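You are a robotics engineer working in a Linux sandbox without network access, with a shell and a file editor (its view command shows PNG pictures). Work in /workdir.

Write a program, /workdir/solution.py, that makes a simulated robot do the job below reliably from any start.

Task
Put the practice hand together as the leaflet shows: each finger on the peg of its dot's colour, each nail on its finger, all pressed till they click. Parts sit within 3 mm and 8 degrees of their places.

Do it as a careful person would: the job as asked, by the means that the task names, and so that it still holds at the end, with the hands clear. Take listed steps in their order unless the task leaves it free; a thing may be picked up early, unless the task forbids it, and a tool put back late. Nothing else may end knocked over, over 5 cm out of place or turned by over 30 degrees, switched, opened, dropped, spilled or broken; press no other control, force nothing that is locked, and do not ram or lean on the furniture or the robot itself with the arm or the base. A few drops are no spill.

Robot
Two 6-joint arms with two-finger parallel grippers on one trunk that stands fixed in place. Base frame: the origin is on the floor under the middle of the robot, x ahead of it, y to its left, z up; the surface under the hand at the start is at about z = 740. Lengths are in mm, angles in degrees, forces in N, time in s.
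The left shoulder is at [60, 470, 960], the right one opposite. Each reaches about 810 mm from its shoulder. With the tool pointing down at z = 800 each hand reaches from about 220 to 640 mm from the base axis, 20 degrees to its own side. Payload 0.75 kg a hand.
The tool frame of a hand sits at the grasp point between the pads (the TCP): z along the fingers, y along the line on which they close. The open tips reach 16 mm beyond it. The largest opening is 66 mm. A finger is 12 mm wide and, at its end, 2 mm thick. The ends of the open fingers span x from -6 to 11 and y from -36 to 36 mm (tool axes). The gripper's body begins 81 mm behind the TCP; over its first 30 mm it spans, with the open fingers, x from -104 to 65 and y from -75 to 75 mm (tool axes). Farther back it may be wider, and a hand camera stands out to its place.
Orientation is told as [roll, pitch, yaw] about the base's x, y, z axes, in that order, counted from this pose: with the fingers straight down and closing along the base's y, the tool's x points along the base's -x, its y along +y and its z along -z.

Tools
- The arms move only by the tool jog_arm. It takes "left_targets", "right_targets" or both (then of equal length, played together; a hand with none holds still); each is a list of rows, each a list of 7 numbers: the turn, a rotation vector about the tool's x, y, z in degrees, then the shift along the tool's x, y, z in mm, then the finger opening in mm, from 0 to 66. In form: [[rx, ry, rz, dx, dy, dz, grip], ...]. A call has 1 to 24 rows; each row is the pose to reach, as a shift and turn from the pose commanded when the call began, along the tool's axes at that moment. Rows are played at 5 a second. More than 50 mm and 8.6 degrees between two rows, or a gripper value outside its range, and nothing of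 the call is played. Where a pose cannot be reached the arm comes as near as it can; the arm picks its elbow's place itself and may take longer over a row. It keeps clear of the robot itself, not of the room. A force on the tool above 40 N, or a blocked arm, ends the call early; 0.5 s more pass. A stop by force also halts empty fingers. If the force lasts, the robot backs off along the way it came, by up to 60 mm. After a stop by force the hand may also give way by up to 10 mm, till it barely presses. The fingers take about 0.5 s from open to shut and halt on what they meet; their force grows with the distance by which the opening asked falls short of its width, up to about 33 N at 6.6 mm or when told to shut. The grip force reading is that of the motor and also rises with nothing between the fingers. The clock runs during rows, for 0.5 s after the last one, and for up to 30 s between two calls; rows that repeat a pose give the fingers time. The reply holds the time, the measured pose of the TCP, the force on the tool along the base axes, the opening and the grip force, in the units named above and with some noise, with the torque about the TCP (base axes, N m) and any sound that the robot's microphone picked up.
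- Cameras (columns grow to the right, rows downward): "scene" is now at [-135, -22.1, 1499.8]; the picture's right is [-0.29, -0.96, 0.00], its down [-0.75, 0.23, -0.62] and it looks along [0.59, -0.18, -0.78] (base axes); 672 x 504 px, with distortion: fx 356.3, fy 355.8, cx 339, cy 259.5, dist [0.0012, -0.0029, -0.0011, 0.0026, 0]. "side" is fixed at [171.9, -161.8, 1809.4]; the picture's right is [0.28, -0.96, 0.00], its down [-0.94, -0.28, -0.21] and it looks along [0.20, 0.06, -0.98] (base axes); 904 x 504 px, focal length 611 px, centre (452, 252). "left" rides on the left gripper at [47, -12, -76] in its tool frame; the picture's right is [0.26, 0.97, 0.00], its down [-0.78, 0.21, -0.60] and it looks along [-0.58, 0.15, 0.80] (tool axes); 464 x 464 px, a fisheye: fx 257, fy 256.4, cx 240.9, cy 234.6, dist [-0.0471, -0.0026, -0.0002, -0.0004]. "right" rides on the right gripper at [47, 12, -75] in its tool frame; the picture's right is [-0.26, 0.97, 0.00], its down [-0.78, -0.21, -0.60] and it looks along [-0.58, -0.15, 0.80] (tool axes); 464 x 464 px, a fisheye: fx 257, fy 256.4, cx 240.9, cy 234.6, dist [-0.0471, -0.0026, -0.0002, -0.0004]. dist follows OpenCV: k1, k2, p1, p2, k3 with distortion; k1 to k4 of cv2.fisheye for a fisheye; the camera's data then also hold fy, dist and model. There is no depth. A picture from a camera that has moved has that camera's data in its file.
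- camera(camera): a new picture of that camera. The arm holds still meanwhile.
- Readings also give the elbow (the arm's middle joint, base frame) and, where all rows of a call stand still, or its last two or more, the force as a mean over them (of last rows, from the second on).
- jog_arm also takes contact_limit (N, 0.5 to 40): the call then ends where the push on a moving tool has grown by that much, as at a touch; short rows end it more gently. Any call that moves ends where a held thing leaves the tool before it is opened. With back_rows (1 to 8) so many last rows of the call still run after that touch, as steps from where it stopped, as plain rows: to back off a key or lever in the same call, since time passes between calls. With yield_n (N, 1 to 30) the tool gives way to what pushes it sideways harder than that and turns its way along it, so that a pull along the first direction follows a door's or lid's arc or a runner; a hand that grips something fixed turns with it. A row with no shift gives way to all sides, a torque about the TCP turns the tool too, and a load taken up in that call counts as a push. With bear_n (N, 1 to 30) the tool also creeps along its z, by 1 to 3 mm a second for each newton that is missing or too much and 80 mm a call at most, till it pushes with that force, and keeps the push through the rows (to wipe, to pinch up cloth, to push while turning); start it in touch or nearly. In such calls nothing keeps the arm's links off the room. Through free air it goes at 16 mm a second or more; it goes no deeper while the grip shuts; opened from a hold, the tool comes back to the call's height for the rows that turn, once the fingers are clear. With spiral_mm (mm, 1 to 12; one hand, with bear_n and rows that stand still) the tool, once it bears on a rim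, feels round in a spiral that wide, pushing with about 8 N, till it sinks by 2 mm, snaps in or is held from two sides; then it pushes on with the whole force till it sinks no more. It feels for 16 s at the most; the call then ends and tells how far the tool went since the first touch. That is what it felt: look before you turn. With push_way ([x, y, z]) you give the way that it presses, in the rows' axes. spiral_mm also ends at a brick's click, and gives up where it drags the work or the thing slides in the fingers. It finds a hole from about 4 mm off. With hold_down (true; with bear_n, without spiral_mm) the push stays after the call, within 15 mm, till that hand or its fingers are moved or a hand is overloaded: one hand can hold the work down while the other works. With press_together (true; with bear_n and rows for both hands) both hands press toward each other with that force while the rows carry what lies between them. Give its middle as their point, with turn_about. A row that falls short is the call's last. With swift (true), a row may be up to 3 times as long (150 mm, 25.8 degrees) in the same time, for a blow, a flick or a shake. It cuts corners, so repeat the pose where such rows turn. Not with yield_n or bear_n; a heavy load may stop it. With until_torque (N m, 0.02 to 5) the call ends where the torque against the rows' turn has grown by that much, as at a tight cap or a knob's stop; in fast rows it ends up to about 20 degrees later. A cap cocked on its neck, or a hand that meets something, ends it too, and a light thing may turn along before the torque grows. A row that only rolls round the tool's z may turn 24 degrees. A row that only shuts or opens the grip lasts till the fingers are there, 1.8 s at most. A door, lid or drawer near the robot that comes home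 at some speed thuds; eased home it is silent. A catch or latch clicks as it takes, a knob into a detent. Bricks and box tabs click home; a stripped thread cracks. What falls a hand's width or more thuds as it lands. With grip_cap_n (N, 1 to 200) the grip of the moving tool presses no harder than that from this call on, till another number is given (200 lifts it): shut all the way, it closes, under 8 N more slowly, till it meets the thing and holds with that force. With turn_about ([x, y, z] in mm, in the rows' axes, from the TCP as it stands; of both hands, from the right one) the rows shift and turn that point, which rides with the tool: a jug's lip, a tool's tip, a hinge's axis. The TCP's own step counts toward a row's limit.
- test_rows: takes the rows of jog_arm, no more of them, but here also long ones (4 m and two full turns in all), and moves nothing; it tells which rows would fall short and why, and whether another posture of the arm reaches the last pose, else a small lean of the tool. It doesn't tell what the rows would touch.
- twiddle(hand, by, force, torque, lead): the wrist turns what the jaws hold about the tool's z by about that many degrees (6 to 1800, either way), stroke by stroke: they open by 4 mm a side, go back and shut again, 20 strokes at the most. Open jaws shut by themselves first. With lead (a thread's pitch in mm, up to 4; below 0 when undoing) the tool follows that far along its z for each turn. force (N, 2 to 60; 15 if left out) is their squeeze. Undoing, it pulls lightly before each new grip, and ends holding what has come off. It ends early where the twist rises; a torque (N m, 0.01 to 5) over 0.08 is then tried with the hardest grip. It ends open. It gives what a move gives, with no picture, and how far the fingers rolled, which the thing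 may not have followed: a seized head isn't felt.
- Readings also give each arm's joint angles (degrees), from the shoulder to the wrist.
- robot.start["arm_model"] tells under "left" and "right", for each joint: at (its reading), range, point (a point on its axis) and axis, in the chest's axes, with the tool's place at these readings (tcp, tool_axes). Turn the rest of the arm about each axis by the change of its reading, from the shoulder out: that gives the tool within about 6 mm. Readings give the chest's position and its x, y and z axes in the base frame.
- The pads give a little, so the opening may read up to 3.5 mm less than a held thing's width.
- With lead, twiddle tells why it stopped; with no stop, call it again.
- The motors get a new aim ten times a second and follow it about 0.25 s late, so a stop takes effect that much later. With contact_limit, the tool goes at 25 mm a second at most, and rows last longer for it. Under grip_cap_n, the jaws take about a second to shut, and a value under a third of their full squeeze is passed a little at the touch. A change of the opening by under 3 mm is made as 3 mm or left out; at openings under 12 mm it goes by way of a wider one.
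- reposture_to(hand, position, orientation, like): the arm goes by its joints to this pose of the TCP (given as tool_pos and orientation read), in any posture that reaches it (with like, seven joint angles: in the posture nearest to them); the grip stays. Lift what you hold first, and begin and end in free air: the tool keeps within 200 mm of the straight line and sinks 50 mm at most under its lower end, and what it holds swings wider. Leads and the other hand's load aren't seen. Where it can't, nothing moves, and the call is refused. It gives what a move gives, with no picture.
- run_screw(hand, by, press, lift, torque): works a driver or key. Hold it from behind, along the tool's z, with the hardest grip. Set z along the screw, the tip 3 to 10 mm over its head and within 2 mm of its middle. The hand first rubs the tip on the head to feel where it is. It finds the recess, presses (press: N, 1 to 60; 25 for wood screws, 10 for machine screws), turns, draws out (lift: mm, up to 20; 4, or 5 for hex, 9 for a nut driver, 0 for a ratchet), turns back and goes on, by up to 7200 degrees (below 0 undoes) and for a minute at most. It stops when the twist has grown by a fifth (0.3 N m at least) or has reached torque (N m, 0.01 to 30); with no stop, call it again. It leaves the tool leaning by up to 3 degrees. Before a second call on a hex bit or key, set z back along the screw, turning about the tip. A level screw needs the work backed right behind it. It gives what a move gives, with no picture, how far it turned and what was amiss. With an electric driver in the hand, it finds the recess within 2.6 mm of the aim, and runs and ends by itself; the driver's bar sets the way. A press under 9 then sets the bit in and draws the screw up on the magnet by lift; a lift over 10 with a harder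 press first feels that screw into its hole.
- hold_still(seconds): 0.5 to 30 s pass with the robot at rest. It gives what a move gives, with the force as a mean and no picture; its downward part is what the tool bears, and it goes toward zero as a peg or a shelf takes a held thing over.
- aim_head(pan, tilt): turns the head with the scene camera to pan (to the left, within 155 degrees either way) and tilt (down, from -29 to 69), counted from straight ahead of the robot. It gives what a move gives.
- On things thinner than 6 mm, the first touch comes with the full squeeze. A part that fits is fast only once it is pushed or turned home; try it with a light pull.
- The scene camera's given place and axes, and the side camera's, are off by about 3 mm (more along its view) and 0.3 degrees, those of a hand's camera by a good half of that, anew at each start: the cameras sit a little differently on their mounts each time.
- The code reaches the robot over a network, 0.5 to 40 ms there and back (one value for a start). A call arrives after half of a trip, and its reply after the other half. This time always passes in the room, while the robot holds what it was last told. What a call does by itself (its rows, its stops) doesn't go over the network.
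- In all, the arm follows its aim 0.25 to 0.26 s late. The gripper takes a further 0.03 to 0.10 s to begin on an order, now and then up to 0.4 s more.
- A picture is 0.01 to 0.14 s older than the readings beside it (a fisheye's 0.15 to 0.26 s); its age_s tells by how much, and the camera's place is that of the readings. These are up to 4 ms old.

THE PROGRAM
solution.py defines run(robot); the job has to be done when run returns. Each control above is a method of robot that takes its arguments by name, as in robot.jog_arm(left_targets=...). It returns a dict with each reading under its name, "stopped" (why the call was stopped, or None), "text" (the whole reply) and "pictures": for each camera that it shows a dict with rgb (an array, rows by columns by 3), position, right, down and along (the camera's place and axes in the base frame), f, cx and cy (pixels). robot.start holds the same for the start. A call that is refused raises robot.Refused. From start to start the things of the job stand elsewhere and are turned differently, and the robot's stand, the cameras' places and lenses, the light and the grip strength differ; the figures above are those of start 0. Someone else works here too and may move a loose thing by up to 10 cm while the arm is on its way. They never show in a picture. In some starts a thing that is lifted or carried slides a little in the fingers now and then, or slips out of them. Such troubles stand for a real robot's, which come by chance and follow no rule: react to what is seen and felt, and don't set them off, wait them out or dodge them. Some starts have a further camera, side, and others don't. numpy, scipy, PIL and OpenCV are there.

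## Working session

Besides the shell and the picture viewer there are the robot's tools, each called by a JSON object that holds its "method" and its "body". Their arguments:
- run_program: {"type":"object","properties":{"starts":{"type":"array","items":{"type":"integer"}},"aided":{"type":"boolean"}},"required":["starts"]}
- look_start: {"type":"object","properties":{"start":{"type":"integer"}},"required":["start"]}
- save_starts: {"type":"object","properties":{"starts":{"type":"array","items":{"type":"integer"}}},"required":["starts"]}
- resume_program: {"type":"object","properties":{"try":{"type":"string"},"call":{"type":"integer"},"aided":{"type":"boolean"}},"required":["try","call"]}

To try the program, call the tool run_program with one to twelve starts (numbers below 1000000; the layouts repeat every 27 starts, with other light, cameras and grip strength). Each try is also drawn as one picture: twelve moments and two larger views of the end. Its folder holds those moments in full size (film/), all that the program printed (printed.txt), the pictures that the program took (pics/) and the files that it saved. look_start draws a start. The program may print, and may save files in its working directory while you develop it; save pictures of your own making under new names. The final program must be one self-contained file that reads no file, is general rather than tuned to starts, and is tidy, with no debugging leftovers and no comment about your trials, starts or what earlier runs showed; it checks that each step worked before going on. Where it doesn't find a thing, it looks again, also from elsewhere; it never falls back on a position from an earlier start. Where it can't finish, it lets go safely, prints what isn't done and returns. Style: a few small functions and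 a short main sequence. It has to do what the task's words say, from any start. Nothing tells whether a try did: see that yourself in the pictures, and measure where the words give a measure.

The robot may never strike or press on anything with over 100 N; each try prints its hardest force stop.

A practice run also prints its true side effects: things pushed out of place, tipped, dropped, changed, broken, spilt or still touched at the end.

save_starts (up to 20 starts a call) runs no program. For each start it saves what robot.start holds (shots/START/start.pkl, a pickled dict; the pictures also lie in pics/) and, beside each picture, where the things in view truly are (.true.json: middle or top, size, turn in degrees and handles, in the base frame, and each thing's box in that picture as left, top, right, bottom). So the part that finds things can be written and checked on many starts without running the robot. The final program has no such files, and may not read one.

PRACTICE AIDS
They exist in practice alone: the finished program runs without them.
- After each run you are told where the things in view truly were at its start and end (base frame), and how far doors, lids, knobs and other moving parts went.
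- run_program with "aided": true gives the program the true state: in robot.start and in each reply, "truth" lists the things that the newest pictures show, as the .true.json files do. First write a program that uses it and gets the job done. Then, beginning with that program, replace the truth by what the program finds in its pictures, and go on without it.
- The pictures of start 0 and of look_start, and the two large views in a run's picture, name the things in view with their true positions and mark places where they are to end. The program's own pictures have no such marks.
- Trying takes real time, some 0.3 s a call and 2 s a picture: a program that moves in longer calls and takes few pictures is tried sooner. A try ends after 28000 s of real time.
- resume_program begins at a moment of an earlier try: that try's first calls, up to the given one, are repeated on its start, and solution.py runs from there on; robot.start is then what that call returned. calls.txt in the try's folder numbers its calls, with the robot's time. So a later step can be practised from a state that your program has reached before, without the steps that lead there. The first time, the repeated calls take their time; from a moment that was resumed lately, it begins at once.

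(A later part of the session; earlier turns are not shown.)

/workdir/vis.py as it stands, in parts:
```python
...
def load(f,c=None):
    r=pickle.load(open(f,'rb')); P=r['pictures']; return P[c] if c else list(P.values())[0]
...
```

```bash
cd /workdir; ls -la; wc -l *.py; cat kin.py cam.py fit.py model.py
```

```text
total 295452
drwxr-xr-x  7 agent agent     4096 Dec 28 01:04 .
drwxr-xr-x 22 root  root      4096 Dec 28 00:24 ..
-rw-r--r--  1 agent agent      660 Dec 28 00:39 an1.py
-rw-r--r--  1 agent agent      912 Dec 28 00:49 an2.py
-rw-r--r--  1 agent agent      493 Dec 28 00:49 an3.py
-rw-r--r--  1 agent agent      523 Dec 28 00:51 an4.py
-rw-r--r--  1 agent agent     1428 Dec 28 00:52 an5.py
-rw-r--r--  1 agent agent      597 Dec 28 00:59 an6.py
-rw-r--r--  1 agent agent      875 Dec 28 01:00 an7.py
-rw-r--r--  1 agent agent 88923971 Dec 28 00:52 ba_base.pkl
-rw-r--r--  1 agent agent     1743 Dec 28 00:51 ba_base.py
-rw-r--r--  1 agent agent 88969975 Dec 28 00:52 ba_base2.pkl
-rw-r--r--  1 agent agent      978 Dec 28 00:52 ba_base2.py
-rw-r--r--  1 agent agent     2340 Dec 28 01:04 ba_base2_par.pkl
-rw-r--r--  1 agent agent 66907555 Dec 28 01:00 ba_fin.pkl
-rw-r--r--  1 agent agent     1800 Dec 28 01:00 ba_fin.py
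-rw-r--r--  1 agent agent      940 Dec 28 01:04 ba_fin_par.pkl
-rw-r--r--  1 agent agent     1082 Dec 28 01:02 ba_jaw.pkl
-rw-r--r--  1 agent agent     1311 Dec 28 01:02 ba_jaw.py
-rw-r--r--  1 agent agent     1122 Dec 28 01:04 ba_jaw2.pkl
-rw-r--r--  1 agent agent     1451 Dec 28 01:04 ba_jaw2.py
-rw-r--r--  1 agent agent 57593356 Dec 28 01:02 ba_nail.pkl
-rw-r--r--  1 agent agent     1864 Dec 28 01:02 ba_nail.py
-rw-r--r--  1 agent agent      871 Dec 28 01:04 ba_nail_par.pkl
-rw-r--r--  1 agent agent     2088 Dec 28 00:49 cam.py
-rw-r--r--  1 agent agent     6788 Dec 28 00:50 fit.py
-rw-r--r--  1 agent agent     1522 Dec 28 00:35 kin.py
-rw-r--r--  1 agent agent     1650 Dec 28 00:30 lib0.py
-rw-r--r--  1 agent agent     7032 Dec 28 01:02 model.py
drwxr-xr-x  2 agent agent     4096 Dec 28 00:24 pics
drwxr-xr-x 12 agent agent     4096 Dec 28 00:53 runs
-rw-r--r--  1 agent agent      684 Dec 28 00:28 sheet.py
drwxr-xr-x 32 agent agent     4096 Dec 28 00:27 shots
-rw-r--r--  1 agent agent     3359 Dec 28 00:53 solution.py
drwxr-xr-x  3 agent agent     4096 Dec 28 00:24 start0
drwxr-xr-x  2 agent agent     4096 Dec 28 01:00 view
-rw-r--r--  1 agent agent      436 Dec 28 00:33 vis.py
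   11 an1.py
   17 an2.py
   11 an3.py
   11 an4.py
   19 an5.py
   12 an6.py
   14 an7.py
   34 ba_base.py
   16 ba_base2.py
   33 ba_fin.py
   24 ba_jaw.py
   23 ba_jaw2.py
   34 ba_nail.py
   36 cam.py
  108 fit.py
   32 kin.py
   30 lib0.py
  114 model.py
   14 sheet.py
   61 solution.py
    9 vis.py
  663 total
import numpy as np
from scipy.spatial.transform import Rotation as Rot
JO=[0,1,3,4,5,6]
def rotv(v):
    v=np.asarray(v,float);a=np.linalg.norm(v)
    if a<1e-12: return np.eye(3)
    k=v/a;K=np.array([[0,-k[2],k[1]],[k[2],0,-k[0]],[-k[1],k[0],0]])
    return np.eye(3)+np.sin(a)*K+(1-np.cos(a))*K@K
def logR(R): return Rot.from_matrix(R).as_rotvec()
def T(R,p):
    M=np.eye(4);M[:3,:3]=R;M[:3,3]=p;return M
class Kin:
    def __init__(s,start,name):
        m=start['arm_model'][name];c=np.array(start['chest position']);A=np.array(start['chest axes']).T
        s.q0=np.radians(m['at'])[JO];s.pt=(np.array(m['point'])@A.T+c)[JO];ax=(np.array(m['axis'])@A.T)[JO];s.ax=ax/np.linalg.norm(ax,axis=1)[:,None]
        s.rng=np.radians(m['range'])[JO]
        s.T0=T(Rot.from_matrix(A@np.array(m['tool_axes']).T).as_matrix(),A@np.array(m['tcp'])+c)
    def fk(s,q,jac=False):
        M=np.eye(4);P=[];W=[]
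        for i in range(6):
            P.append(M[:3,:3]@s.pt[i]+M[:3,3]);W.append(M[:3,:3]@s.ax[i])
            R=rotv(s.ax[i]*(q[i]-s.q0[i]));M=M@T(R,s.pt[i]-R@s.pt[i])
        M=M@s.T0
        if not jac: return M
        W=np.array(W);return M,np.vstack([np.cross(W,M[:3,3]-np.array(P)).T,W.T])
    def ik(s,M,q):
        q=np.array(q,float)
        for _ in range(40):
            F,J=s.fk(q,True);e=np.r_[M[:3,3]-F[:3,3],200*logR(M[:3,:3]@F[:3,:3].T)]
            if np.linalg.norm(e)<1e-3: break
            J[3:]*=200;d=np.linalg.solve(J.T@J+1.0*np.eye(6),J.T@e);q+=d*min(1,0.4/np.abs(d).max())
        return q
import numpy as np, cv2
from kin import T,rotv,logR
def campose(p):
    R=np.array([p['right'],p['down'],p['along']],float).T;u,_,v=np.linalg.svd(R);return T(u@v,p['position'])
def proj(p,X):
    """camera-frame points to pixels"""
    X=np.asarray(X,float);d=p.get('dist');fy=p.get('fy',p['f'])
    if p.get('model')=='fisheye':
        r=np.hypot(X[...,0],X[...,1])+1e-12;t=np.arctan2(r,X[...,2]);t2=t*t
        s=t*(1+t2*(d[0]+t2*(d[1]+t2*(d[2]+t2*d[3]))))/r;x=X[...,0]*s;y=X[...,1]*s
    else:
        x=X[...,0]/X[...,2];y=X[...,1]/X[...,2]
        if d is not None:
            r=x*x+y*y;k=1+r*(d[0]+r*(d[1]+r*d[4]))
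            x,y=x*k+2*d[2]*x*y+d[3]*(r+2*x*x),y*k+d[2]*(r+2*y*y)+2*d[3]*x*y
    return np.stack([p['f']*x+p['cx'],fy*y+p['cy']],-1)
def rays(p,uv):
    uv=np.asarray(uv,float);K=np.array([[p['f'],0,p['cx']],[0,p.get('fy',p['f']),p['cy']],[0,0,1]]);d=p.get('dist')
    if p.get('model')=='fisheye': n=cv2.fisheye.undistortPoints(uv.reshape(-1,1,2),K,np.array(d[:4],float))
    else: n=cv2.undistortPoints(uv.reshape(-1,1,2),K,None if d is None else np.array(d,float))
    n=n.reshape(uv.shape);v=np.concatenate([n,np.ones(n.shape[:-1]+(1,))],-1);return v/np.linalg.norm(v,axis=-1,keepdims=True)
def ap(M,X): return np.asarray(X,float)@M[:3,:3].T+M[:3,3]
inv=np.linalg.inv
def ortho(p,M,xr,yr,z,res):
    """M: object to camera. rows run along -x, columns along -y"""
    xs=np.arange(xr[1],xr[0],-res);ys=np.arange(yr[1],yr[0],-res)
    X=np.stack([*np.meshgrid(xs,ys,indexing='ij'),np.full((len(xs),len(ys)),z)],-1)
    uv=proj(p,ap(M,X)).astype(np.float32)
    return cv2.remap(p['rgb'],uv[...,0],uv[...,1],cv2.INTER_CUBIC)
def grid(im,xr,yr,res,step):
    im=np.ascontiguousarray(im[...,::-1])
    for x in range(int(np.ceil(xr[0]/step))*step,int(xr[1])+1,step):
        r=int(round((xr[1]-x)/res));im[r:r+1,::4]=(255,255,0);cv2.putText(im,str(x),(0,r),0,.4,(0,255,255))
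    for y in range(int(np.ceil(yr[0]/step))*step,int(yr[1])+1,step):
        c=int(round((yr[1]-y)/res));im[::4,c:c+1]=(255,255,0);cv2.putText(im,str(y),(c,10),0,.4,(0,255,255))
    return im
import numpy as np, cv2
from cam import *
def Rz(a): return rotv([0,0,np.radians(a)])
def twist(v): return T(rotv(v[3:]),v[:3])
class Piece:
    def __init__(s,V,w=None,layer=1,name=''):
        s.V=np.asarray(V,float);s.w=None if w is None else np.asarray(w,float);s.layer=layer;s.name=name
def rim(V,M):
    C=-M[:3,:3].T@M[:3,3];d=V-C
    return cv2.convexHull((d[:,:2]/np.abs(d[:,2:])).astype(np.float32),returnPoints=False)[:,0]
def unit(v): return v/np.maximum(np.linalg.norm(v,axis=-1,keepdims=True),1e-12)
def samples(p,scene,gap=3.0,margin=2.0):
    """scene: list of (piece, M). returns per piece (i,j,f,uv,n)"""
    cones=[];raw=[]
    for pc,M in scene:
        i=rim(pc.V,M);j=np.roll(i,-1);A=ap(M,pc.V[i]);B=np.roll(A,-1,0)
        N=unit(np.cross(A,B));N*=np.sign((N@A.mean(0)).sum());cones.append(N);raw.append((i,j,A,B,N))
    out=[]
    for k,((pc,M),(i,j,A,B,N)) in enumerate(zip(scene,raw)):
        if pc.w is None: out.append(None);continue
        a,b=unit(A),unit(B);ln=np.arccos(np.clip((a*b).sum(1),-1,1))*p['f'];cum=np.r_[0,np.cumsum(ln)]
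        n=max(8,int(cum[-1]/gap));t=(np.arange(n)+.5)*cum[-1]/n;e=np.searchsorted(cum,t)-1;g=(t-cum[e])/ln[e]
        th=ln[e]/p['f'];wa=np.sin((1-g)*th)/np.linalg.norm(A[e],axis=1);wb=np.sin(g*th)/np.linalg.norm(B[e],axis=1);f=wb/(wa+wb)
        X=A[e]+f[:,None]*(B[e]-A[e]);d=unit(X);uv=proj(p,X)
        tg=unit(proj(p,d+1e-3*np.cross(N[e],d))-uv);nr=np.c_[tg[:,1],-tg[:,0]];nr*=np.sign(((proj(p,d-1e-3*N[e])-uv)*nr).sum(1))[:,None]
        h,w=p['rgb'].shape[:2]
        ok=(uv>4).all(1)&(uv[:,0]<w-5)&(uv[:,1]<h-5)&(d[:,2]>(.5 if p.get('model')=='fisheye' else .1))
        for m,(o,_) in enumerate(scene):
            if m!=k and o.layer>=pc.layer: ok&=(d@cones[m].T).min(1)<-margin/p['f']
        out.append((i[e][ok],j[e][ok],f[ok],uv[ok],nr[ok]))
    return out
def profile(im,uv,nr,r):
    s=np.arange(-r-1,r+1.01,.5);tg=np.c_[-nr[:,1],nr[:,0]]
    P=uv[:,None]+s[None,:,None]*nr[:,None]
    return s,sum(cv2.remap(im,(P+k*tg[:,None]).astype(np.float32),None,cv2.INTER_LINEAR) for k in (-1,0,1))/3
def edges(im,uv,nr,w,r):
    s,Pf=profile(im,uv,nr,r);v=Pf@w;g=v[:,:-4]+v[:,1:-3]-v[:,3:-1]-v[:,4:];s=s[2:-2];g=g/3
    k=np.clip((g*np.exp(-.5*(s/r)**2)).argmax(1),1,len(s)-2);a=np.arange(len(k))
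    for _ in range(2): k=np.clip(k+(g[a,k+1]>g[a,k])*1-(g[a,k-1]>g[a,k])*1,1,len(s)-2)
    l,c,u=g[a,k-1],g[a,k],g[a,k+1];good=(c>=l)&(c>=u)
    return s[k]+.5*np.clip(.5*(l-u)/np.minimum(l-2*c+u,-1e-6),-1,1),np.where(good,c,0)
def prep(p):
    if 'im' not in p:
        im=p['rgb'].astype(np.float32);x=im[::4,::4].reshape(-1,3);m=x.mean(1)
        g=x[(m>45)&(m<220)&(np.ptp(x,axis=1)<.2*m)];c=np.median(g/g.mean(1,keepdims=True),0)
        p['im']=(im/c).astype(np.float32)
    return p['im']
def measure(p,scene,r,gap=3.0,thr=5):
    out=[]
    for (pc,M),S in zip(scene,samples(p,scene,gap)):
        if S is None or not len(S[0]): out.append(None);continue
        i,j,f,uv,nr=S;o,c=edges(prep(p),uv,nr,pc.w,r);ok=c>thr
        out.append(dict(i=i[ok],j=j[ok],f=f[ok,None],uv=(uv+o[:,None]*nr)[ok],n=nr[ok],c=c[ok],all=len(i),uv0=uv))
    return out
def pts(V,m): return V[m['i']]*(1-m['f'])+V[m['j']]*m['f']
def resid(p,M,X,uv,n): return ((proj(p,ap(M,X))-uv)*n).sum(1)
def posejac(p,M,X,uv,n):
    r=resid(p,M,X,uv,n);J=np.empty((len(r),6))
    for k,h in enumerate([1e-2]*3+[1e-4]*3):
        J[:,k]=(resid(p,M@twist(np.eye(6)[k]*h),X,uv,n)-r)/h
    return r,J
def fitpose(p,pieces,M,others=(),sig=(20,20,20,.2,.2,.2),radii=(12,8,5,3,2,2)):
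    M0=M;W=1/np.array(sig)**2
    for rad in radii:
        ms=measure(p,[(pc,M) for pc in pieces]+list(others),rad)[:len(pieces)]
        use=[(pc,m) for pc,m in zip(pieces,ms) if m is not None]
        X=np.vstack([pts(pc.V,m) for pc,m in use]);uv=np.vstack([m['uv'] for _,m in use]);n=np.vstack([m['n'] for _,m in use])
        for it in range(4):
            r,J=posejac(p,M,X,uv,n);w=1/(1+(r/max(.4,rad/(3+2*it)))**2)
            D=inv(M0)@M;e=np.r_[D[:3,3],logR(D[:3,:3])]
            H=J.T@(J*w[:,None])+np.diag(W);M=M@twist(-np.linalg.solve(H,J.T@(w*r)+W*e))
    return M,dict(H=H,r=r,n=len(r),all=sum(m['all'] for _,m in use),inl=int((np.abs(r)<1).sum()))
def draw(p,scene,s=2,r=2,flip=True,box=None):
    im=cv2.resize(p['rgb'][...,::-1],None,fx=s,fy=s,interpolation=cv2.INTER_CUBIC)
    for (pc,M),m in zip(scene,measure(p,scene,r)):
        if pc.w is None:
            A=ap(M,pc.V[rim(pc.V,M)]);B=np.roll(A,-1,0);X=(A[:,None]+(B-A)[:,None]*np.linspace(0,1,12)[None,:,None]).reshape(-1,3)
            cv2.polylines(im,[((proj(p,X)+.5)*s-.5).astype(np.int32)],True,(255,0,255))
        if m is None: continue
        for u in m['uv0']: cv2.circle(im,tuple(int(v) for v in ((u+.5)*s-.5)*16),12,(0,255,255),-1,cv2.LINE_AA,4)
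        for u in m['uv']: cv2.circle(im,tuple(int(v) for v in ((u+.5)*s-.5)*16),10,(255,80,0),-1,cv2.LINE_AA,4)
    if box is not None: im=im[box[1]*s:box[3]*s,box[0]*s:box[2]*s]
    return np.ascontiguousarray(im[::-1,::-1]) if flip else im
def bundle(views,build,par,free,iters=4,rad=2,sig=None,verbose=True,extra=None):
    """views: dicts p, M (list of poses), build(par,view)-> list per body of pieces; others in view['others']"""
    for it in range(iters):
        n=len(free);H=np.zeros((n,n));g=np.zeros(n);back=[];allr=[];cache={}
        for v in views:
            key=v.get('key')
            if key not in cache:
                cache[key]=(build(par,v),[build({**par,k:par[k]+.01},v) for k in free])
            pcs,alt=cache[key];p=v['p'];M=v['M']
            ms=measure(p,[(pc,M) for pc in pcs]+list(v.get('others',())),rad)[:len(pcs)]
            idx=[k for k,m in enumerate(ms) if m is not None and len(m['i'])]
            if not idx: back.append(None);continue
            XX=lambda P:np.vstack([pts(P[k].V,ms[k]) for k in idx]);uv=np.vstack([ms[k]['uv'] for k in idx]);nr=np.vstack([ms[k]['n'] for k in idx])
            X=XX(pcs);r,J=posejac(p,M,X,uv,nr)
            G=np.stack([(resid(p,M,X+np.eye(3)[a]*.01,uv,nr)-r)/.01 for a in range(3)],1)
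            K=np.stack([((XX(P)-X)*G).sum(1)/.01 for P in alt],1)
            w=1/(1+(r/max(.4,rad/4))**2);A=J.T@(J*w[:,None])+np.diag(v.get('W',[1e-3]*3+[1]*3));B=J.T@(K*w[:,None]);a=J.T@(w*r)
            Ai=inv(A);H+=K.T@(K*w[:,None])-B.T@Ai@B;g+=K.T@(w*r)-B.T@Ai@a;back.append((Ai,B,a));allr.append(r);v['r']=r;v['names']=np.concatenate([[pcs[k].name]*len(ms[k]['i']) for k in idx])
        d=-np.linalg.solve(H+np.eye(n)*1.0,g)
        for k,x in zip(free,d): par[k]+=x
        for v,b in zip(views,back):
            if b: v['M']=v['M']@twist(-b[0]@(b[2]+b[1]@d))
        r=np.concatenate(allr)
        if verbose: print('it',it,'n',len(r),'mad',np.median(np.abs(r)).round(3),'step',np.abs(d).max().round(3))
    return np.sqrt(np.diag(inv(H+np.eye(n)*1e-3)))
from fit import *
NAMES=['thumb','index','middle','ring','little']
ANG=dict(zip(NAMES,[-58,-20,-4,12,28]))
LUM=np.ones(3)/3
WSKIN=np.array([1,0,-1.])
WPEG=dict(thumb=LUM,index=[.5,.5,-1],middle=[-.7,1,-.3],ring=[-1,0,1],little=[1,-.4,-.6])
def rrect(a,b,r,n=6):
    t=np.linspace(0,np.pi/2,n)
    return np.vstack([np.c_[sx*(a-r+r*np.cos(t)),sy*(b-r+r*np.sin(t))] for sx in(1,-1) for sy in(1,-1)])
def atz(xy,z): return np.c_[xy,np.full(len(xy),z)]
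def sect(a,b,e,n=32):
    t=np.arange(n)*2*np.pi/n;c,s=np.cos(t),np.sin(t)
    return np.c_[a*np.sign(c)*np.abs(c)**(2/e),b*np.sign(s)*np.abs(s)**(2/e)]
BASE=dict(T=12,pr=18,pb=1.5,pa=125,pl=10,pw=2.5,ph=7,pv=.5,e=2.6,we=2.3,te=2.3)
for n,(x,y) in zip(NAMES,[(25,69),(-28,31),(-33,4),(-32,-23),(-22,-49)]): BASE.update({n+'x':x,n+'y':y,n+'a':ANG[n]})
PAL=[(-14,-7,10,40,6,2,10),(-10,-7,12,42,10,2,10),(-2,-7,14,43,14,1,6),(18,-7,16,44,17,0,0),(45,-7,18,42,19,0,0),(70,-5,19,36,19,0,0),(90,-3,19,28,17,0,0)]
for i,r in enumerate(PAL): BASE.update({f's{i}{k}':v for k,v in zip('x y z a b k q'.split(),r)})
BASE.update(wy=-3,wz=19,wa=28,wb=17,wx=116,cx=124,ca=30,cb=20)
BASE.update(t0x=35,t0y=52,t0z=11,t0a=12,t0b=10,t1x=60,t1y=25,t1z=15,t1a=17,t1b=14,t0r=-58,t1r=-45)
def base(P,v=None):
    out=[Piece(np.vstack([atz(rrect(P['pa']-d,P['pa']-d,P['pr']-d),z) for d,z in[(0,-P['T']),(0,-P['pb']),(P['pb'],0)]]),-LUM,0,'plate')]
    for n in NAMES:
        V=np.vstack([atz(rrect(P['pl']-d,P['pw']-d,0,1),z) for d,z in[(0,0),(0,P['ph']-P['pv']),(P['pv'],P['ph'])]])
        V=np.vstack([V,V*[1,-1,1]]) if 0 else V
        out.append(Piece(V@Rz(P[n+'a']).T+[P[n+'x'],P[n+'y'],0],WPEG[n],1,n+'peg'))
    L=[]
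    for i in range(len(PAL)):
        x,y,z,a,b,k,q=[P[f's{i}{c}'] for c in 'xyzabkq'];S=sect(a,b,P['e']);u=S[:,0]/a
        L.append(np.c_[x-k*u+q*u*u,y+S[:,0],np.maximum(z+S[:,1],0)])
    out.append(Piece(np.vstack(L),WSKIN,1,'palm'))
    S=sect(P['wa'],P['wb'],P['we'])+[P['wy'],P['wz']]
    out.append(Piece(np.vstack([np.c_[np.full(len(S),x),S] for x in(75,P['wx'])]),WSKIN,1,'wrist'))
    S=sect(P['ca'],P['cb'],P['we'])+[P['wy'],P['wz']]
    out.append(Piece(np.vstack([np.c_[np.full(len(S),x),S] for x in(P['wx'],P['cx'])]),None,1,'cuff'))
    L=[]
    for t in('t0','t1'):
        S=sect(P[t+'a'],P[t+'b'],P['te']);L.append(np.c_[np.zeros(len(S)),S]@Rz(P[t+'r']).T+[P[t+'x'],P[t+'y'],P[t+'z']])
    out.append(Piece(np.vstack(L),WSKIN,1,'stump'))
    return out
def rrect(a,b,r,n=6):
    t=np.linspace(0,np.pi/2,n)
    return np.vstack([np.c_[sx*(a-r+r*np.cos(t)),sy*(b-r+r*np.sin(t))] for sx in(1,-1) for sy in(1,-1)])
JAW=[(-4,0,16),(6,0,16),(-4,2,16),(6,2,16),(-28,0,-58),(-28,20,-58),(22,0,-24),(22,16,-24),(30,16,-45),(30,30,-45),(22,0,-40),(-28,0,-78),(-28,30,-78),(10,40,-70)]
def jaws(w):
    V=np.array(JAW,float)+[0,w/2,0]
    return [Piece(V*[1,s,1],None,9,'jaw') for s in(1,-1)]
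def rim(V,M):
    A=ap(M,V);a=unit(A);c=unit(a.mean(0))
    for _ in range(20):
        k=(a@c).argmin()
        if a[k]@c>.1: break
        c=unit(c+.2*a[k])
    u=unit(np.cross(c,[.3,.5,.1]));B=np.array([u,np.cross(c,u)])
    return cv2.convexHull((A@B.T/np.maximum(A@c,1e-3)[:,None]).astype(np.float32),returnPoints=False)[:,0]
import fit;fit.rim=rim
from lib0 import ori2R
def toolpose(l,n='right'): return T(ori2R(l[n+'_orientation']),l[n+'_tool_pos'])
def gripper(p,l,n='right'):
    M=inv(campose(p))@toolpose(l,n);return [(j,M) for j in jaws(l[n+'_gripper_width'])]

FIN=dict(fe=3.0,h0=16.5,h1=15,hb=11.5,bed=20,dx=11,dz=16.6,dr=4,sx=10.5,sl=3.7,sw=1.7,tr=1.0,rc=1.0,be=3.0,bw=.85)
for n,L,a in zip(NAMES,[62,76,88,82,66],[10,8.5,8.5,8.2,7.5]): FIN.update({n+'L':L,n+'a0':a,n+'a1':a-1,n+'a2':a-1.3})
WDOT=dict(thumb=[-.7,0,1],index=[0,.7,-1],middle=[-1,.6,0],ring=[-1,0,.7],little=[.7,-.6,-.6])
def finger(P,n):
    L=P[n+'L'];a0,a1,a2=P[n+'a0'],P[n+'a1'],P[n+'a2'];x1=-L+P['bed']
    ring=lambda x,a,h,d=0:np.c_[np.full(32,x),sect(a-d,h/2-d,P['fe'])+[0,h/2]]
    body=np.vstack([ring(0,a0,P['h0'],P['rc']),ring(-1.5,a0,P['h0']),ring(x1,a1,P['h1'])])
    t=np.linspace(-np.pi/2,np.pi/2,13)
    def plan(k): 
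        a=a2*k;r=a2*P['tr']
        return np.vstack([np.c_[-L+r-(r-a2*(1-k))*np.cos(t),a*np.sin(t)],[[x1+2,a1*k],[x1+2,-a1*k]]])
    tip=np.vstack([atz(plan(k),z) for k,z in[(.6,0),(.9,1.5),(1,5),(1,P['hb']-P['be']),(P['bw'],P['hb'])]])
    t=np.arange(20)*np.pi/10
    dot=atz(np.c_[-P['dx']+P['dr']*np.cos(t),P['dr']*np.sin(t)],P['dz'])
    slot=atz(rrect(P['sl'],P['sw'],0,1)+[-L+P['sx'],0],P['hb'])
    return [Piece(body,WSKIN,1,'body'),Piece(tip,WSKIN,1,'tip'),Piece(dot,WDOT[n],1.5,'dot'),Piece(slot,-LUM,1.5,'slot')]
def shiftsearch(p,pcs,M,others,R=36):
    ims=prep(p)
    S=samples(p,[(b,M) for b in pcs]+others,gap=4)
    d=np.stack(np.meshgrid(*[np.arange(-R,R+1,2.)]*2),-1).reshape(-1,2);sc=np.zeros(len(d))
    for pc,s in zip(pcs,S):
        if s is None or not len(s[0]): continue
        f=cv2.GaussianBlur(ims@pc.w.astype(np.float32),(0,0),1.5);uv,n=s[3],s[4]
        g=lambda k:cv2.remap(f,(uv[None]+d[:,None]+k*n[None]).astype(np.float32),None,cv2.INTER_LINEAR)
        sc+=np.clip(g(-2.5)-g(2.5),-10,25).sum(1)
    k=d[sc.argmax()];c=proj(p,ap(M,pcs[0].V.mean(0)));a,b=rays(p,c),rays(p,c+k)
    return T(rotv(np.cross(a,b)),[0,0,0])@M
JAW=[(-4,0,16),(7,0,16),(-4,2,16),(7,2,16),(-28,6,-58),(-28,20,-58),(22,3,-24),(20,16,-24),(27,20,-45),(27,32,-45),(-28,12,-78),(-28,30,-78),(10,40,-70)]

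NAILS=['pink','teal','white','red','purple']
NX=[-19.6,-18.8,-16.5,-12,-6,0,5,7,7.8]
NAIL=dict(hx=0,hl=100,hw=18,hh=8,hz=29,sp=40,ne=2.2,x0=-19.6,x1=7.8,edge=1.5,hy=0)
for i,(w,h) in enumerate(zip([.15,.4,.6,.82,.97,1,.93,.8,.6],[2,2.7,3.6,4.4,5,5,4.6,4,3])): NAIL.update({f'w{i}':w,f'h{i}':h})
NAIL.update(pink=8,teal=7,white=8,red=9.5,purple=8)
WNAIL=dict(pink=[1,-1,0],teal=[-1,.5,.5],white=LUM*2,red=[1,-.7,-.5],purple=[.2,-1,.7])
def nail(P,n):
    t=np.linspace(0,np.pi,13);c,s=np.cos(t),np.sin(t);c=np.sign(c)*np.abs(c)**(2/P['ne']);s=np.abs(s)**(2/P['ne']);L=[]
    for i,x in enumerate(NX):
        x=P['x0']+(x-NX[0])*(P['x1']-P['x0'])/(NX[-1]-NX[0]);w=P[f'w{i}']*P[n]
        L+=[np.c_[np.full(13,x),w*c,P['edge']+(P[f'h{i}']-P['edge'])*s],[[x,w,0],[x,-w,0]]]
    return Piece(np.vstack(L),WNAIL[n],1,n)
def holder(P,v=None):
    out=[Piece(np.vstack([atz(rrect(P['hw'],P['hl'],0,1)+[P['hx'],P['hy']],z-P['hz']) for z in(P['hh'],)]),LUM,0,'strip')]
    for k,n in enumerate(NAILS):
        pc=nail(P,n);pc.V=pc.V+[0,(2-k)*P['sp'],0];out.append(pc)
        out.append(Piece(np.vstack([atz(rrect(6,4,0,1)+[0,(2-k)*P['sp']],z) for z in(P['hh']-P['hz'],0)]),None,.5,'post'))
    return out

JP={}
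for i,v in enumerate([(-3,0,16),(8,0,16),(-3,2,16),(8,2,16),(-28,6,-58),(-28,20,-58),(22,3,-24),(20,14,-24),(26,19,-45),(26,30,-45),(-28,12,-78),(-28,30,-78),(18,34,-60),(20,17,-30)]):
    JP.update({f'{a}{i}':float(x) for a,x in zip('xyz',v)})
def jawp(P,w):
    V=np.array([[P[f'{a}{i}'] for a in 'xyz'] for i in range(14)])+[0,w/2,0]
    return [Piece(V[k]*[1,s,1],-LUM,9,'jaw') for s in(1,-1) for k in([0,1,2,3,4,5,6,7],[4,5,8,9,10,11,12,13])]
```

```bash
cd /workdir; cat lib0.py; cat solution.py; cat sheet.py; ls runs; python3 -c "
import pickle
for f in ['ba_base2_par.pkl','ba_fin_par.pkl','ba_nail_par.pkl','ba_jaw2.pkl']:
    print(f); print(pickle.load(open(f,'rb')))
"
```

```text
import numpy as np, cv2, time, pickle
from scipy.spatial.transform import Rotation as Rot
R0=np.diag([-1.,1.,-1.])
def ori2R(o): return Rot.from_euler('xyz',o,degrees=True).as_matrix()@R0
def R2ori(R): return Rot.from_matrix(R@R0).as_euler('xyz',degrees=True)
class Arm:
    def __init__(s,robot,name):
        s.robot=robot;s.name=name;s.last=robot.start
        s.p,s.R=s.read();s.grip=s.last[name+'_gripper_width']
    def read(s):
        return np.array(s.last[s.name+'_tool_pos']),ori2R(s.last[s.name+'_orientation'])
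    def go(s,p=None,ori=None,grip=None,R=None,step=40,rest=1,**kw):
        p=s.p if p is None else np.array(p,float)
        if R is None: R=s.R if ori is None else ori2R(ori)
        if grip is not None: s.grip=grip
        while True:
            d=s.R.T@(p-s.p); rv=Rot.from_matrix(s.R.T@R).as_rotvec(degrees=True)
            n=int(max(1,np.ceil(np.linalg.norm(d)/step),np.ceil(np.linalg.norm(rv)/8)))
            m=min(n,24-rest)
            rows=[[*(rv*k/n),*(d*k/n),s.grip] for k in range(1,m+1)]
            rows+=[rows[-1]]*rest
            rows=[[float(v) for v in r] for r in rows]
            s.last=s.robot.jog_arm(**{s.name+'_targets':rows},**kw)
            s.p=s.p+s.R@(d*m/n); s.R=s.R@Rot.from_rotvec(rv*m/n,degrees=True).as_matrix()
            if s.last['stopped']: s.p,s.R=s.read()
            if m==n or s.last['stopped']: break
        return s.last
    def show(s,tag=''):
        r=s.last;n=s.name
        print(tag,'t',r['clock'],'cmd',s.p.round(1),R2ori(s.R).round(1),'read',r[n+'_tool_pos'],r[n+'_orientation'],'F',r[n+'_force'],'w',r[n+'_gripper_width'],r[n+'_gripper_force'],'stop',r['stopped'])
import numpy as np, cv2, time, pickle
from scipy.spatial.transform import Rotation as Rot
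R0=np.diag([-1.,1.,-1.])
def ori2R(o): return Rot.from_euler('xyz',o,degrees=True).as_matrix()@R0
def R2ori(R): return Rot.from_matrix(R@R0).as_euler('xyz',degrees=True)
class Arm:
    def __init__(s,robot,name):
        s.robot=robot;s.name=name;s.last=robot.start
        s.p,s.R=s.read();s.grip=s.last[name+'_gripper_width']
    def read(s):
        return np.array(s.last[s.name+'_tool_pos']),ori2R(s.last[s.name+'_orientation'])
    def go(s,p=None,ori=None,grip=None,R=None,step=40,rest=1,**kw):
        p=s.p if p is None else np.array(p,float)
        if R is None: R=s.R if ori is None else ori2R(ori)
        if grip is not None: s.grip=grip
        while True:
            d=s.R.T@(p-s.p); rv=Rot.from_matrix(s.R.T@R).as_rotvec(degrees=True)
            n=int(max(1,np.ceil(np.linalg.norm(d)/step),np.ceil(np.linalg.norm(rv)/8)))
            m=min(n,24-rest)
            rows=[[*(rv*k/n),*(d*k/n),s.grip] for k in range(1,m+1)]
            rows+=[rows[-1]]*rest
            rows=[[float(v) for v in r] for r in rows]
            s.last=s.robot.jog_arm(**{s.name+'_targets':rows},**kw)
            s.p=s.p+s.R@(d*m/n); s.R=s.R@Rot.from_rotvec(rv*m/n,degrees=True).as_matrix()
            if s.last['stopped']: s.p,s.R=s.read()
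            if m==n or s.last['stopped']: break
        return s.last
    def show(s,tag=''):
        r=s.last;n=s.name
        print(tag,'t',r['clock'],'cmd',s.p.round(1),R2ori(s.R).round(1),'read',r[n+'_tool_pos'],r[n+'_orientation'],'F',r[n+'_force'],'w',r[n+'_gripper_width'],r[n+'_gripper_force'],'stop',r['stopped'])
def run(robot):
    R=Arm(robot,'right');L=Arm(robot,'left')
    log=[]
    rng=np.random.default_rng(0)
    def pic(tag,A):
        A.last=robot.hold_still(seconds=0.5)
        r=robot.camera(camera=A.name); log.append(dict(tag=tag,arm=A.name,pic=r['pictures'][A.name],last={k:v for k,v in A.last.items() if k not in('pictures',)},cmd=(A.p.copy(),A.R.copy())))
    T={t['name']:t for t in robot.start['truth']}
    home={'right':[300,-400,950],'left':[300,400,950]}
    for A in (R,L): A.go(home[A.name],[0,0,0])
    try:
      for A in (R,L):
        A.go([350,-330 if A is R else 230,900])
        for g in (66,50,36,24,16,8,0): A.go(grip=g,rest=3);pic('jaw',A)
        A.go(home[A.name],grip=66)
      for n in ['thumb','index finger','middle finger','ring finger','little finger','white']:
        t=T['practice '+n if n!='white' else 'white false nail'];c=np.array(t['centre'])
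        A=R if c[1]<0 else L
        A.go([c[0]-20,c[1],900],[0,0,0])
        sg=1 if A is R else -1
        for yaw in [0,-45,-90,-45,0,45,90,135,180]:
          for k in range(2 if n!='white' else 5):
            ori=[rng.uniform(-15,15),rng.uniform(-30,10),sg*yaw+rng.uniform(-15,15)]
            p=c+[rng.uniform(-25,10),rng.uniform(-20,20),rng.uniform(38,60)]
            if n=='white': p+=np.array([np.cos(np.radians(t['yaw']-4)),np.sin(np.radians(t['yaw']-4)),0])*(k-2)*40
            W=p-200*ori2R(ori)[:,2]
            if np.linalg.norm(W-[60,-470*sg,960])>575: continue
            A.go(p,ori);pic(n.split()[0],A)
        A.go([c[0]-20,c[1],900],[0,0,90*sg]);A.go(home[A.name],[0,0,0])
    finally:
        pickle.dump(dict(log=log,start={k:v for k,v in robot.start.items() if k!='pictures'}),open('log.pkl','wb'))
import cv2,sys,numpy as np
def sheet(files,out,cols,scale=1,labels=None):
    ims=[]
    for i,f in enumerate(files):
        im=cv2.imread(f) if isinstance(f,str) else f.copy()
        if scale!=1: im=cv2.resize(im,None,fx=scale,fy=scale,interpolation=cv2.INTER_AREA if scale<1 else cv2.INTER_CUBIC)
        if labels is not None: cv2.putText(im,str(labels[i]),(4,18),0,0.6,(0,0,255),2)
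        ims.append(im)
    h=max(i.shape[0] for i in ims);w=max(i.shape[1] for i in ims)
    rows=(len(ims)+cols-1)//cols
    S=np.zeros((rows*h,cols*w,3),np.uint8)
    for i,im in enumerate(ims):
        S[i//cols*h:i//cols*h+im.shape[0],i%cols*w:i%cols*w+im.shape[1]]=im
    cv2.imwrite(out,S)
003_start0
004_start0
005_start0
006_start0
006_start10
006_start4
007_start0
008_start0
009_start12
009_start20
ba_base2_par.pkl
{'T': np.float64(12.0), 'pr': np.float64(17.763426020307346), 'pb': 0.01, 'pa': 125, 'pl': np.float64(10.696237687295383), 'pw': np.float64(2.638451489727497), 'ph': np.float64(7.209915221617416), 'pv': 0.01, 'e': np.float64(3.355886495735876), 'we': np.float64(2.6205753006863937), 'te': np.float64(3.5277233710358558), 'thumbx': np.float64(23.852914680427222), 'thumby': np.float64(68.17438895407322), 'thumba': -58, 'indexx': np.float64(-30.31905227220195), 'indexy': np.float64(29.601496196739557), 'indexa': -20, 'middlex': np.float64(-36.041215010987), 'middley': np.float64(2.611515861041849), 'middlea': -4, 'ringx': np.float64(-34.14967802366758), 'ringy': np.float64(-24.915239977716787), 'ringa': 12, 'littlex': np.float64(-24.621450115650866), 'littley': np.float64(-50.83669876502575), 'littlea': 28, 's0x': np.float64(-19.15545517722162), 's0y': np.float64(-6.489115686425524), 's0z': np.float64(7.770526211401958), 's0a': np.float64(39.11473895331362), 's0b': np.float64(5.067138818348415), 's0k': np.float64(1.134057684793193), 's0q': np.float64(9.789419368504909), 's1x': np.float64(-9.816161903793024), 's1y': np.float64(-8.657896899993675), 's1z': np.float64(7.971550005995363), 's1a': np.float64(42.06033349867377), 's1b': np.float64(13.486348212720314), 's1k': np.float64(2.477902402228543), 's1q': np.float64(2.6008468038198647), 's2x': np.float64(-7.750166357500697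), 's2y': np.float64(-8.930851703176902), 's2z': np.float64(8.091048171228016), 's2a': np.float64(42.39497691202953), 's2b': np.float64(17.237634531293292), 's2k': np.float64(2.5698949310495007), 's2q': np.float64(3.5755452122259586), 's3x': np.float64(16.047388191901323), 's3y': np.float64(-8.241676243976908), 's3z': np.float64(8.851558021859432), 's3a': np.float64(44.68902759821384), 's3b': np.float64(19.666259210183313), 's3k': np.float64(-1.0068745243278878), 's3q': np.float64(-2.0799667079348536), 's4x': np.float64(40.376943191381386), 's4y': np.float64(-8.103537524249194), 's4z': np.float64(10.099553566551476), 's4a': np.float64(43.80647698947575), 's4b': np.float64(21.11208652628265), 's4k': np.float64(-0.029465947532079484), 's4q': np.float64(-4.8761263195345474), 's5x': np.float64(67.06183741471675), 's5y': np.float64(-6.663944354563709), 's5z': np.float64(11.968692825916204), 's5a': np.float64(39.50217065149032), 's5b': np.float64(21.173856611327114), 's5k': np.float64(-1.5448530265207594), 's5q': np.float64(-2.4958727302537627), 's6x': np.float64(91.05886877877812), 's6y': np.float64(-4.104959979732062), 's6z': np.float64(14.132477195920341), 's6a': np.float64(28.14723498056361), 's6b': np.float64(20.356573123866834), 's6k': np.float64(1.0080331611318865), 's6q': np.float64(-0.2772381493681125), 'wy': np.float64(-4.174910424675633), 'wz': np.float64(17.488919673518048), 'wa': np.float64(28.991216619467032), 'wb': np.float64(19.19652097840838), 'wx': np.float64(115.99511006696359), 'cx': 124, 'ca': 30, 'cb': 20, 't0x': np.float64(32.9486374613503), 't0y': np.float64(53.50345236359144), 't0z': np.float64(8.788602436285885), 't0a': np.float64(10.460118939609494), 't0b': np.float64(8.251574197344429), 't1x': np.float64(52.659887706299266), 't1y': np.float64(19.266025102237155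), 't1z': np.float64(13.811610813407821), 't1a': np.float64(21.866905297566696), 't1b': np.float64(11.210291165158942), 't0r': np.float64(-58.09953159173447), 't1r': np.float64(-46.31682158845678)}
ba_fin_par.pkl
{'fe': np.float64(3.355947221665195), 'h0': np.float64(16.731588785774427), 'h1': np.float64(15.210603987034848), 'hb': np.float64(11.3299750062811), 'bed': 20, 'dx': np.float64(11.530503091848903), 'dz': np.float64(16.937752677574746), 'dr': np.float64(3.9961201894950267), 'sx': np.float64(11.65580071420432), 'sl': np.float64(3.4863053329015243), 'sw': np.float64(1.6335714035169402), 'tr': np.float64(0.9543884953012207), 'rc': np.float64(1.5278876480185755), 'be': np.float64(1.4442992339616578), 'bw': np.float64(0.9152445023434246), 'thumbL': 62, 'thumba0': np.float64(9.987711422314483), 'thumba1': np.float64(9.187694176911663), 'thumba2': np.float64(8.781967956389106), 'indexL': 76, 'indexa0': np.float64(8.721418138936556), 'indexa1': np.float64(7.91618094198667), 'indexa2': np.float64(7.322763565634395), 'middleL': 88, 'middlea0': np.float64(8.752224651271291), 'middlea1': np.float64(7.984605683069878), 'middlea2': np.float64(7.396171536483605), 'ringL': 82, 'ringa0': np.float64(8.6440118828783), 'ringa1': np.float64(7.947586002335816), 'ringa2': np.float64(7.337194665437095), 'littleL': 66, 'littlea0': np.float64(7.668534545336998), 'littlea1': np.float64(7.015562884582498), 'littlea2': np.float64(6.235421224090694)}
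ba_nail_par.pkl
{'hx': np.float64(-0.35160105464636604), 'hl': np.float64(104.80842296214506), 'hw': np.float64(23.67823427499983), 'hh': np.float64(10.017524619437443), 'hz': 29, 'sp': 40, 'ne': np.float64(1.8619065273223185), 'x0': np.float64(-19.630790886150763), 'x1': 7.8, 'edge': np.float64(1.539799131152078), 'hy': np.float64(-0.051127388039108275), 'w0': np.float64(0.14485407735574543), 'h0': np.float64(2.1871874256623953), 'w1': np.float64(0.3515950081259805), 'h1': np.float64(3.354769747043405), 'w2': np.float64(0.627475683073994), 'h2': np.float64(4.186789761048489), 'w3': np.float64(0.8888635082361334), 'h3': np.float64(4.16925541274004), 'w4': np.float64(0.9972507423151931), 'h4': np.float64(4.068554885221507), 'w5': 1, 'h5': np.float64(3.945055951146118), 'w6': np.float64(0.8878588596391326), 'h6': np.float64(3.4833194065236435), 'w7': np.float64(0.6762859138450498), 'h7': np.float64(3.2334231714611743), 'w8': np.float64(0.4554193088508172), 'h8': np.float64(1.9575801125870085), 'pink': np.float64(7.994582005743295), 'teal': np.float64(6.783745679761015), 'white': np.float64(8.035574046686001), 'red': np.float64(9.389969037476769), 'purple': np.float64(7.664959623089056)}
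ba_jaw2.pkl
{'x0': np.float64(-1.759348021122468), 'y0': np.float64(0.04892677592083697), 'z0': np.float64(16.25851066571815), 'x1': np.float64(8.35697344021949), 'y1': np.float64(0.08213234812541678), 'z1': np.float64(16.25851066571815), 'x2': np.float64(-0.007874635153889642), 'y2': np.float64(2.0), 'z2': np.float64(16.25851066571815), 'x3': np.float64(7.971172412831635), 'y3': np.float64(2.5620989675035104), 'z3': np.float64(16.25851066571815), 'x4': np.float64(-26.903943046468918), 'y4': np.float64(7.083891823046897), 'z4': np.float64(-52.647506548517306), 'x5': np.float64(1.3906542244095792), 'y5': np.float64(50.56370358267408), 'z5': np.float64(-60.745445352712956), 'x6': np.float64(16.668869111627426), 'y6': np.float64(10.266317326562467), 'z6': np.float64(-19.030494089720246), 'x7': np.float64(17.750231066047807), 'y7': np.float64(23.800569380549376), 'z7': np.float64(-32.78600515454723), 'x8': np.float64(29.182772877983222), 'y8': np.float64(23.13688724246652), 'z8': np.float64(-48.88531980790138), 'x9': np.float64(16.329408812326076), 'y9': np.float64(44.57218926448628), 'z9': np.float64(-49.263290116928296), 'x10': np.float64(-12.415123278057896), 'y10': np.float64(8.382578845314212), 'z10': np.float64(-76.92826520346249), 'x11': np.float64(1.5712953750083547), 'y11': np.float64(30.749537603713822), 'z11': np.float64(-77.1478856047354), 'x12': np.float64(16.092202123854374), 'y12': np.float64(38.36017873613982), 'z12': np.float64(-64.52086232533414), 'x13': np.float64(15.871166548827842), 'y13': np.float64(10.350177948666932), 'z13': np.float64(-33.08917161808192)}
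```

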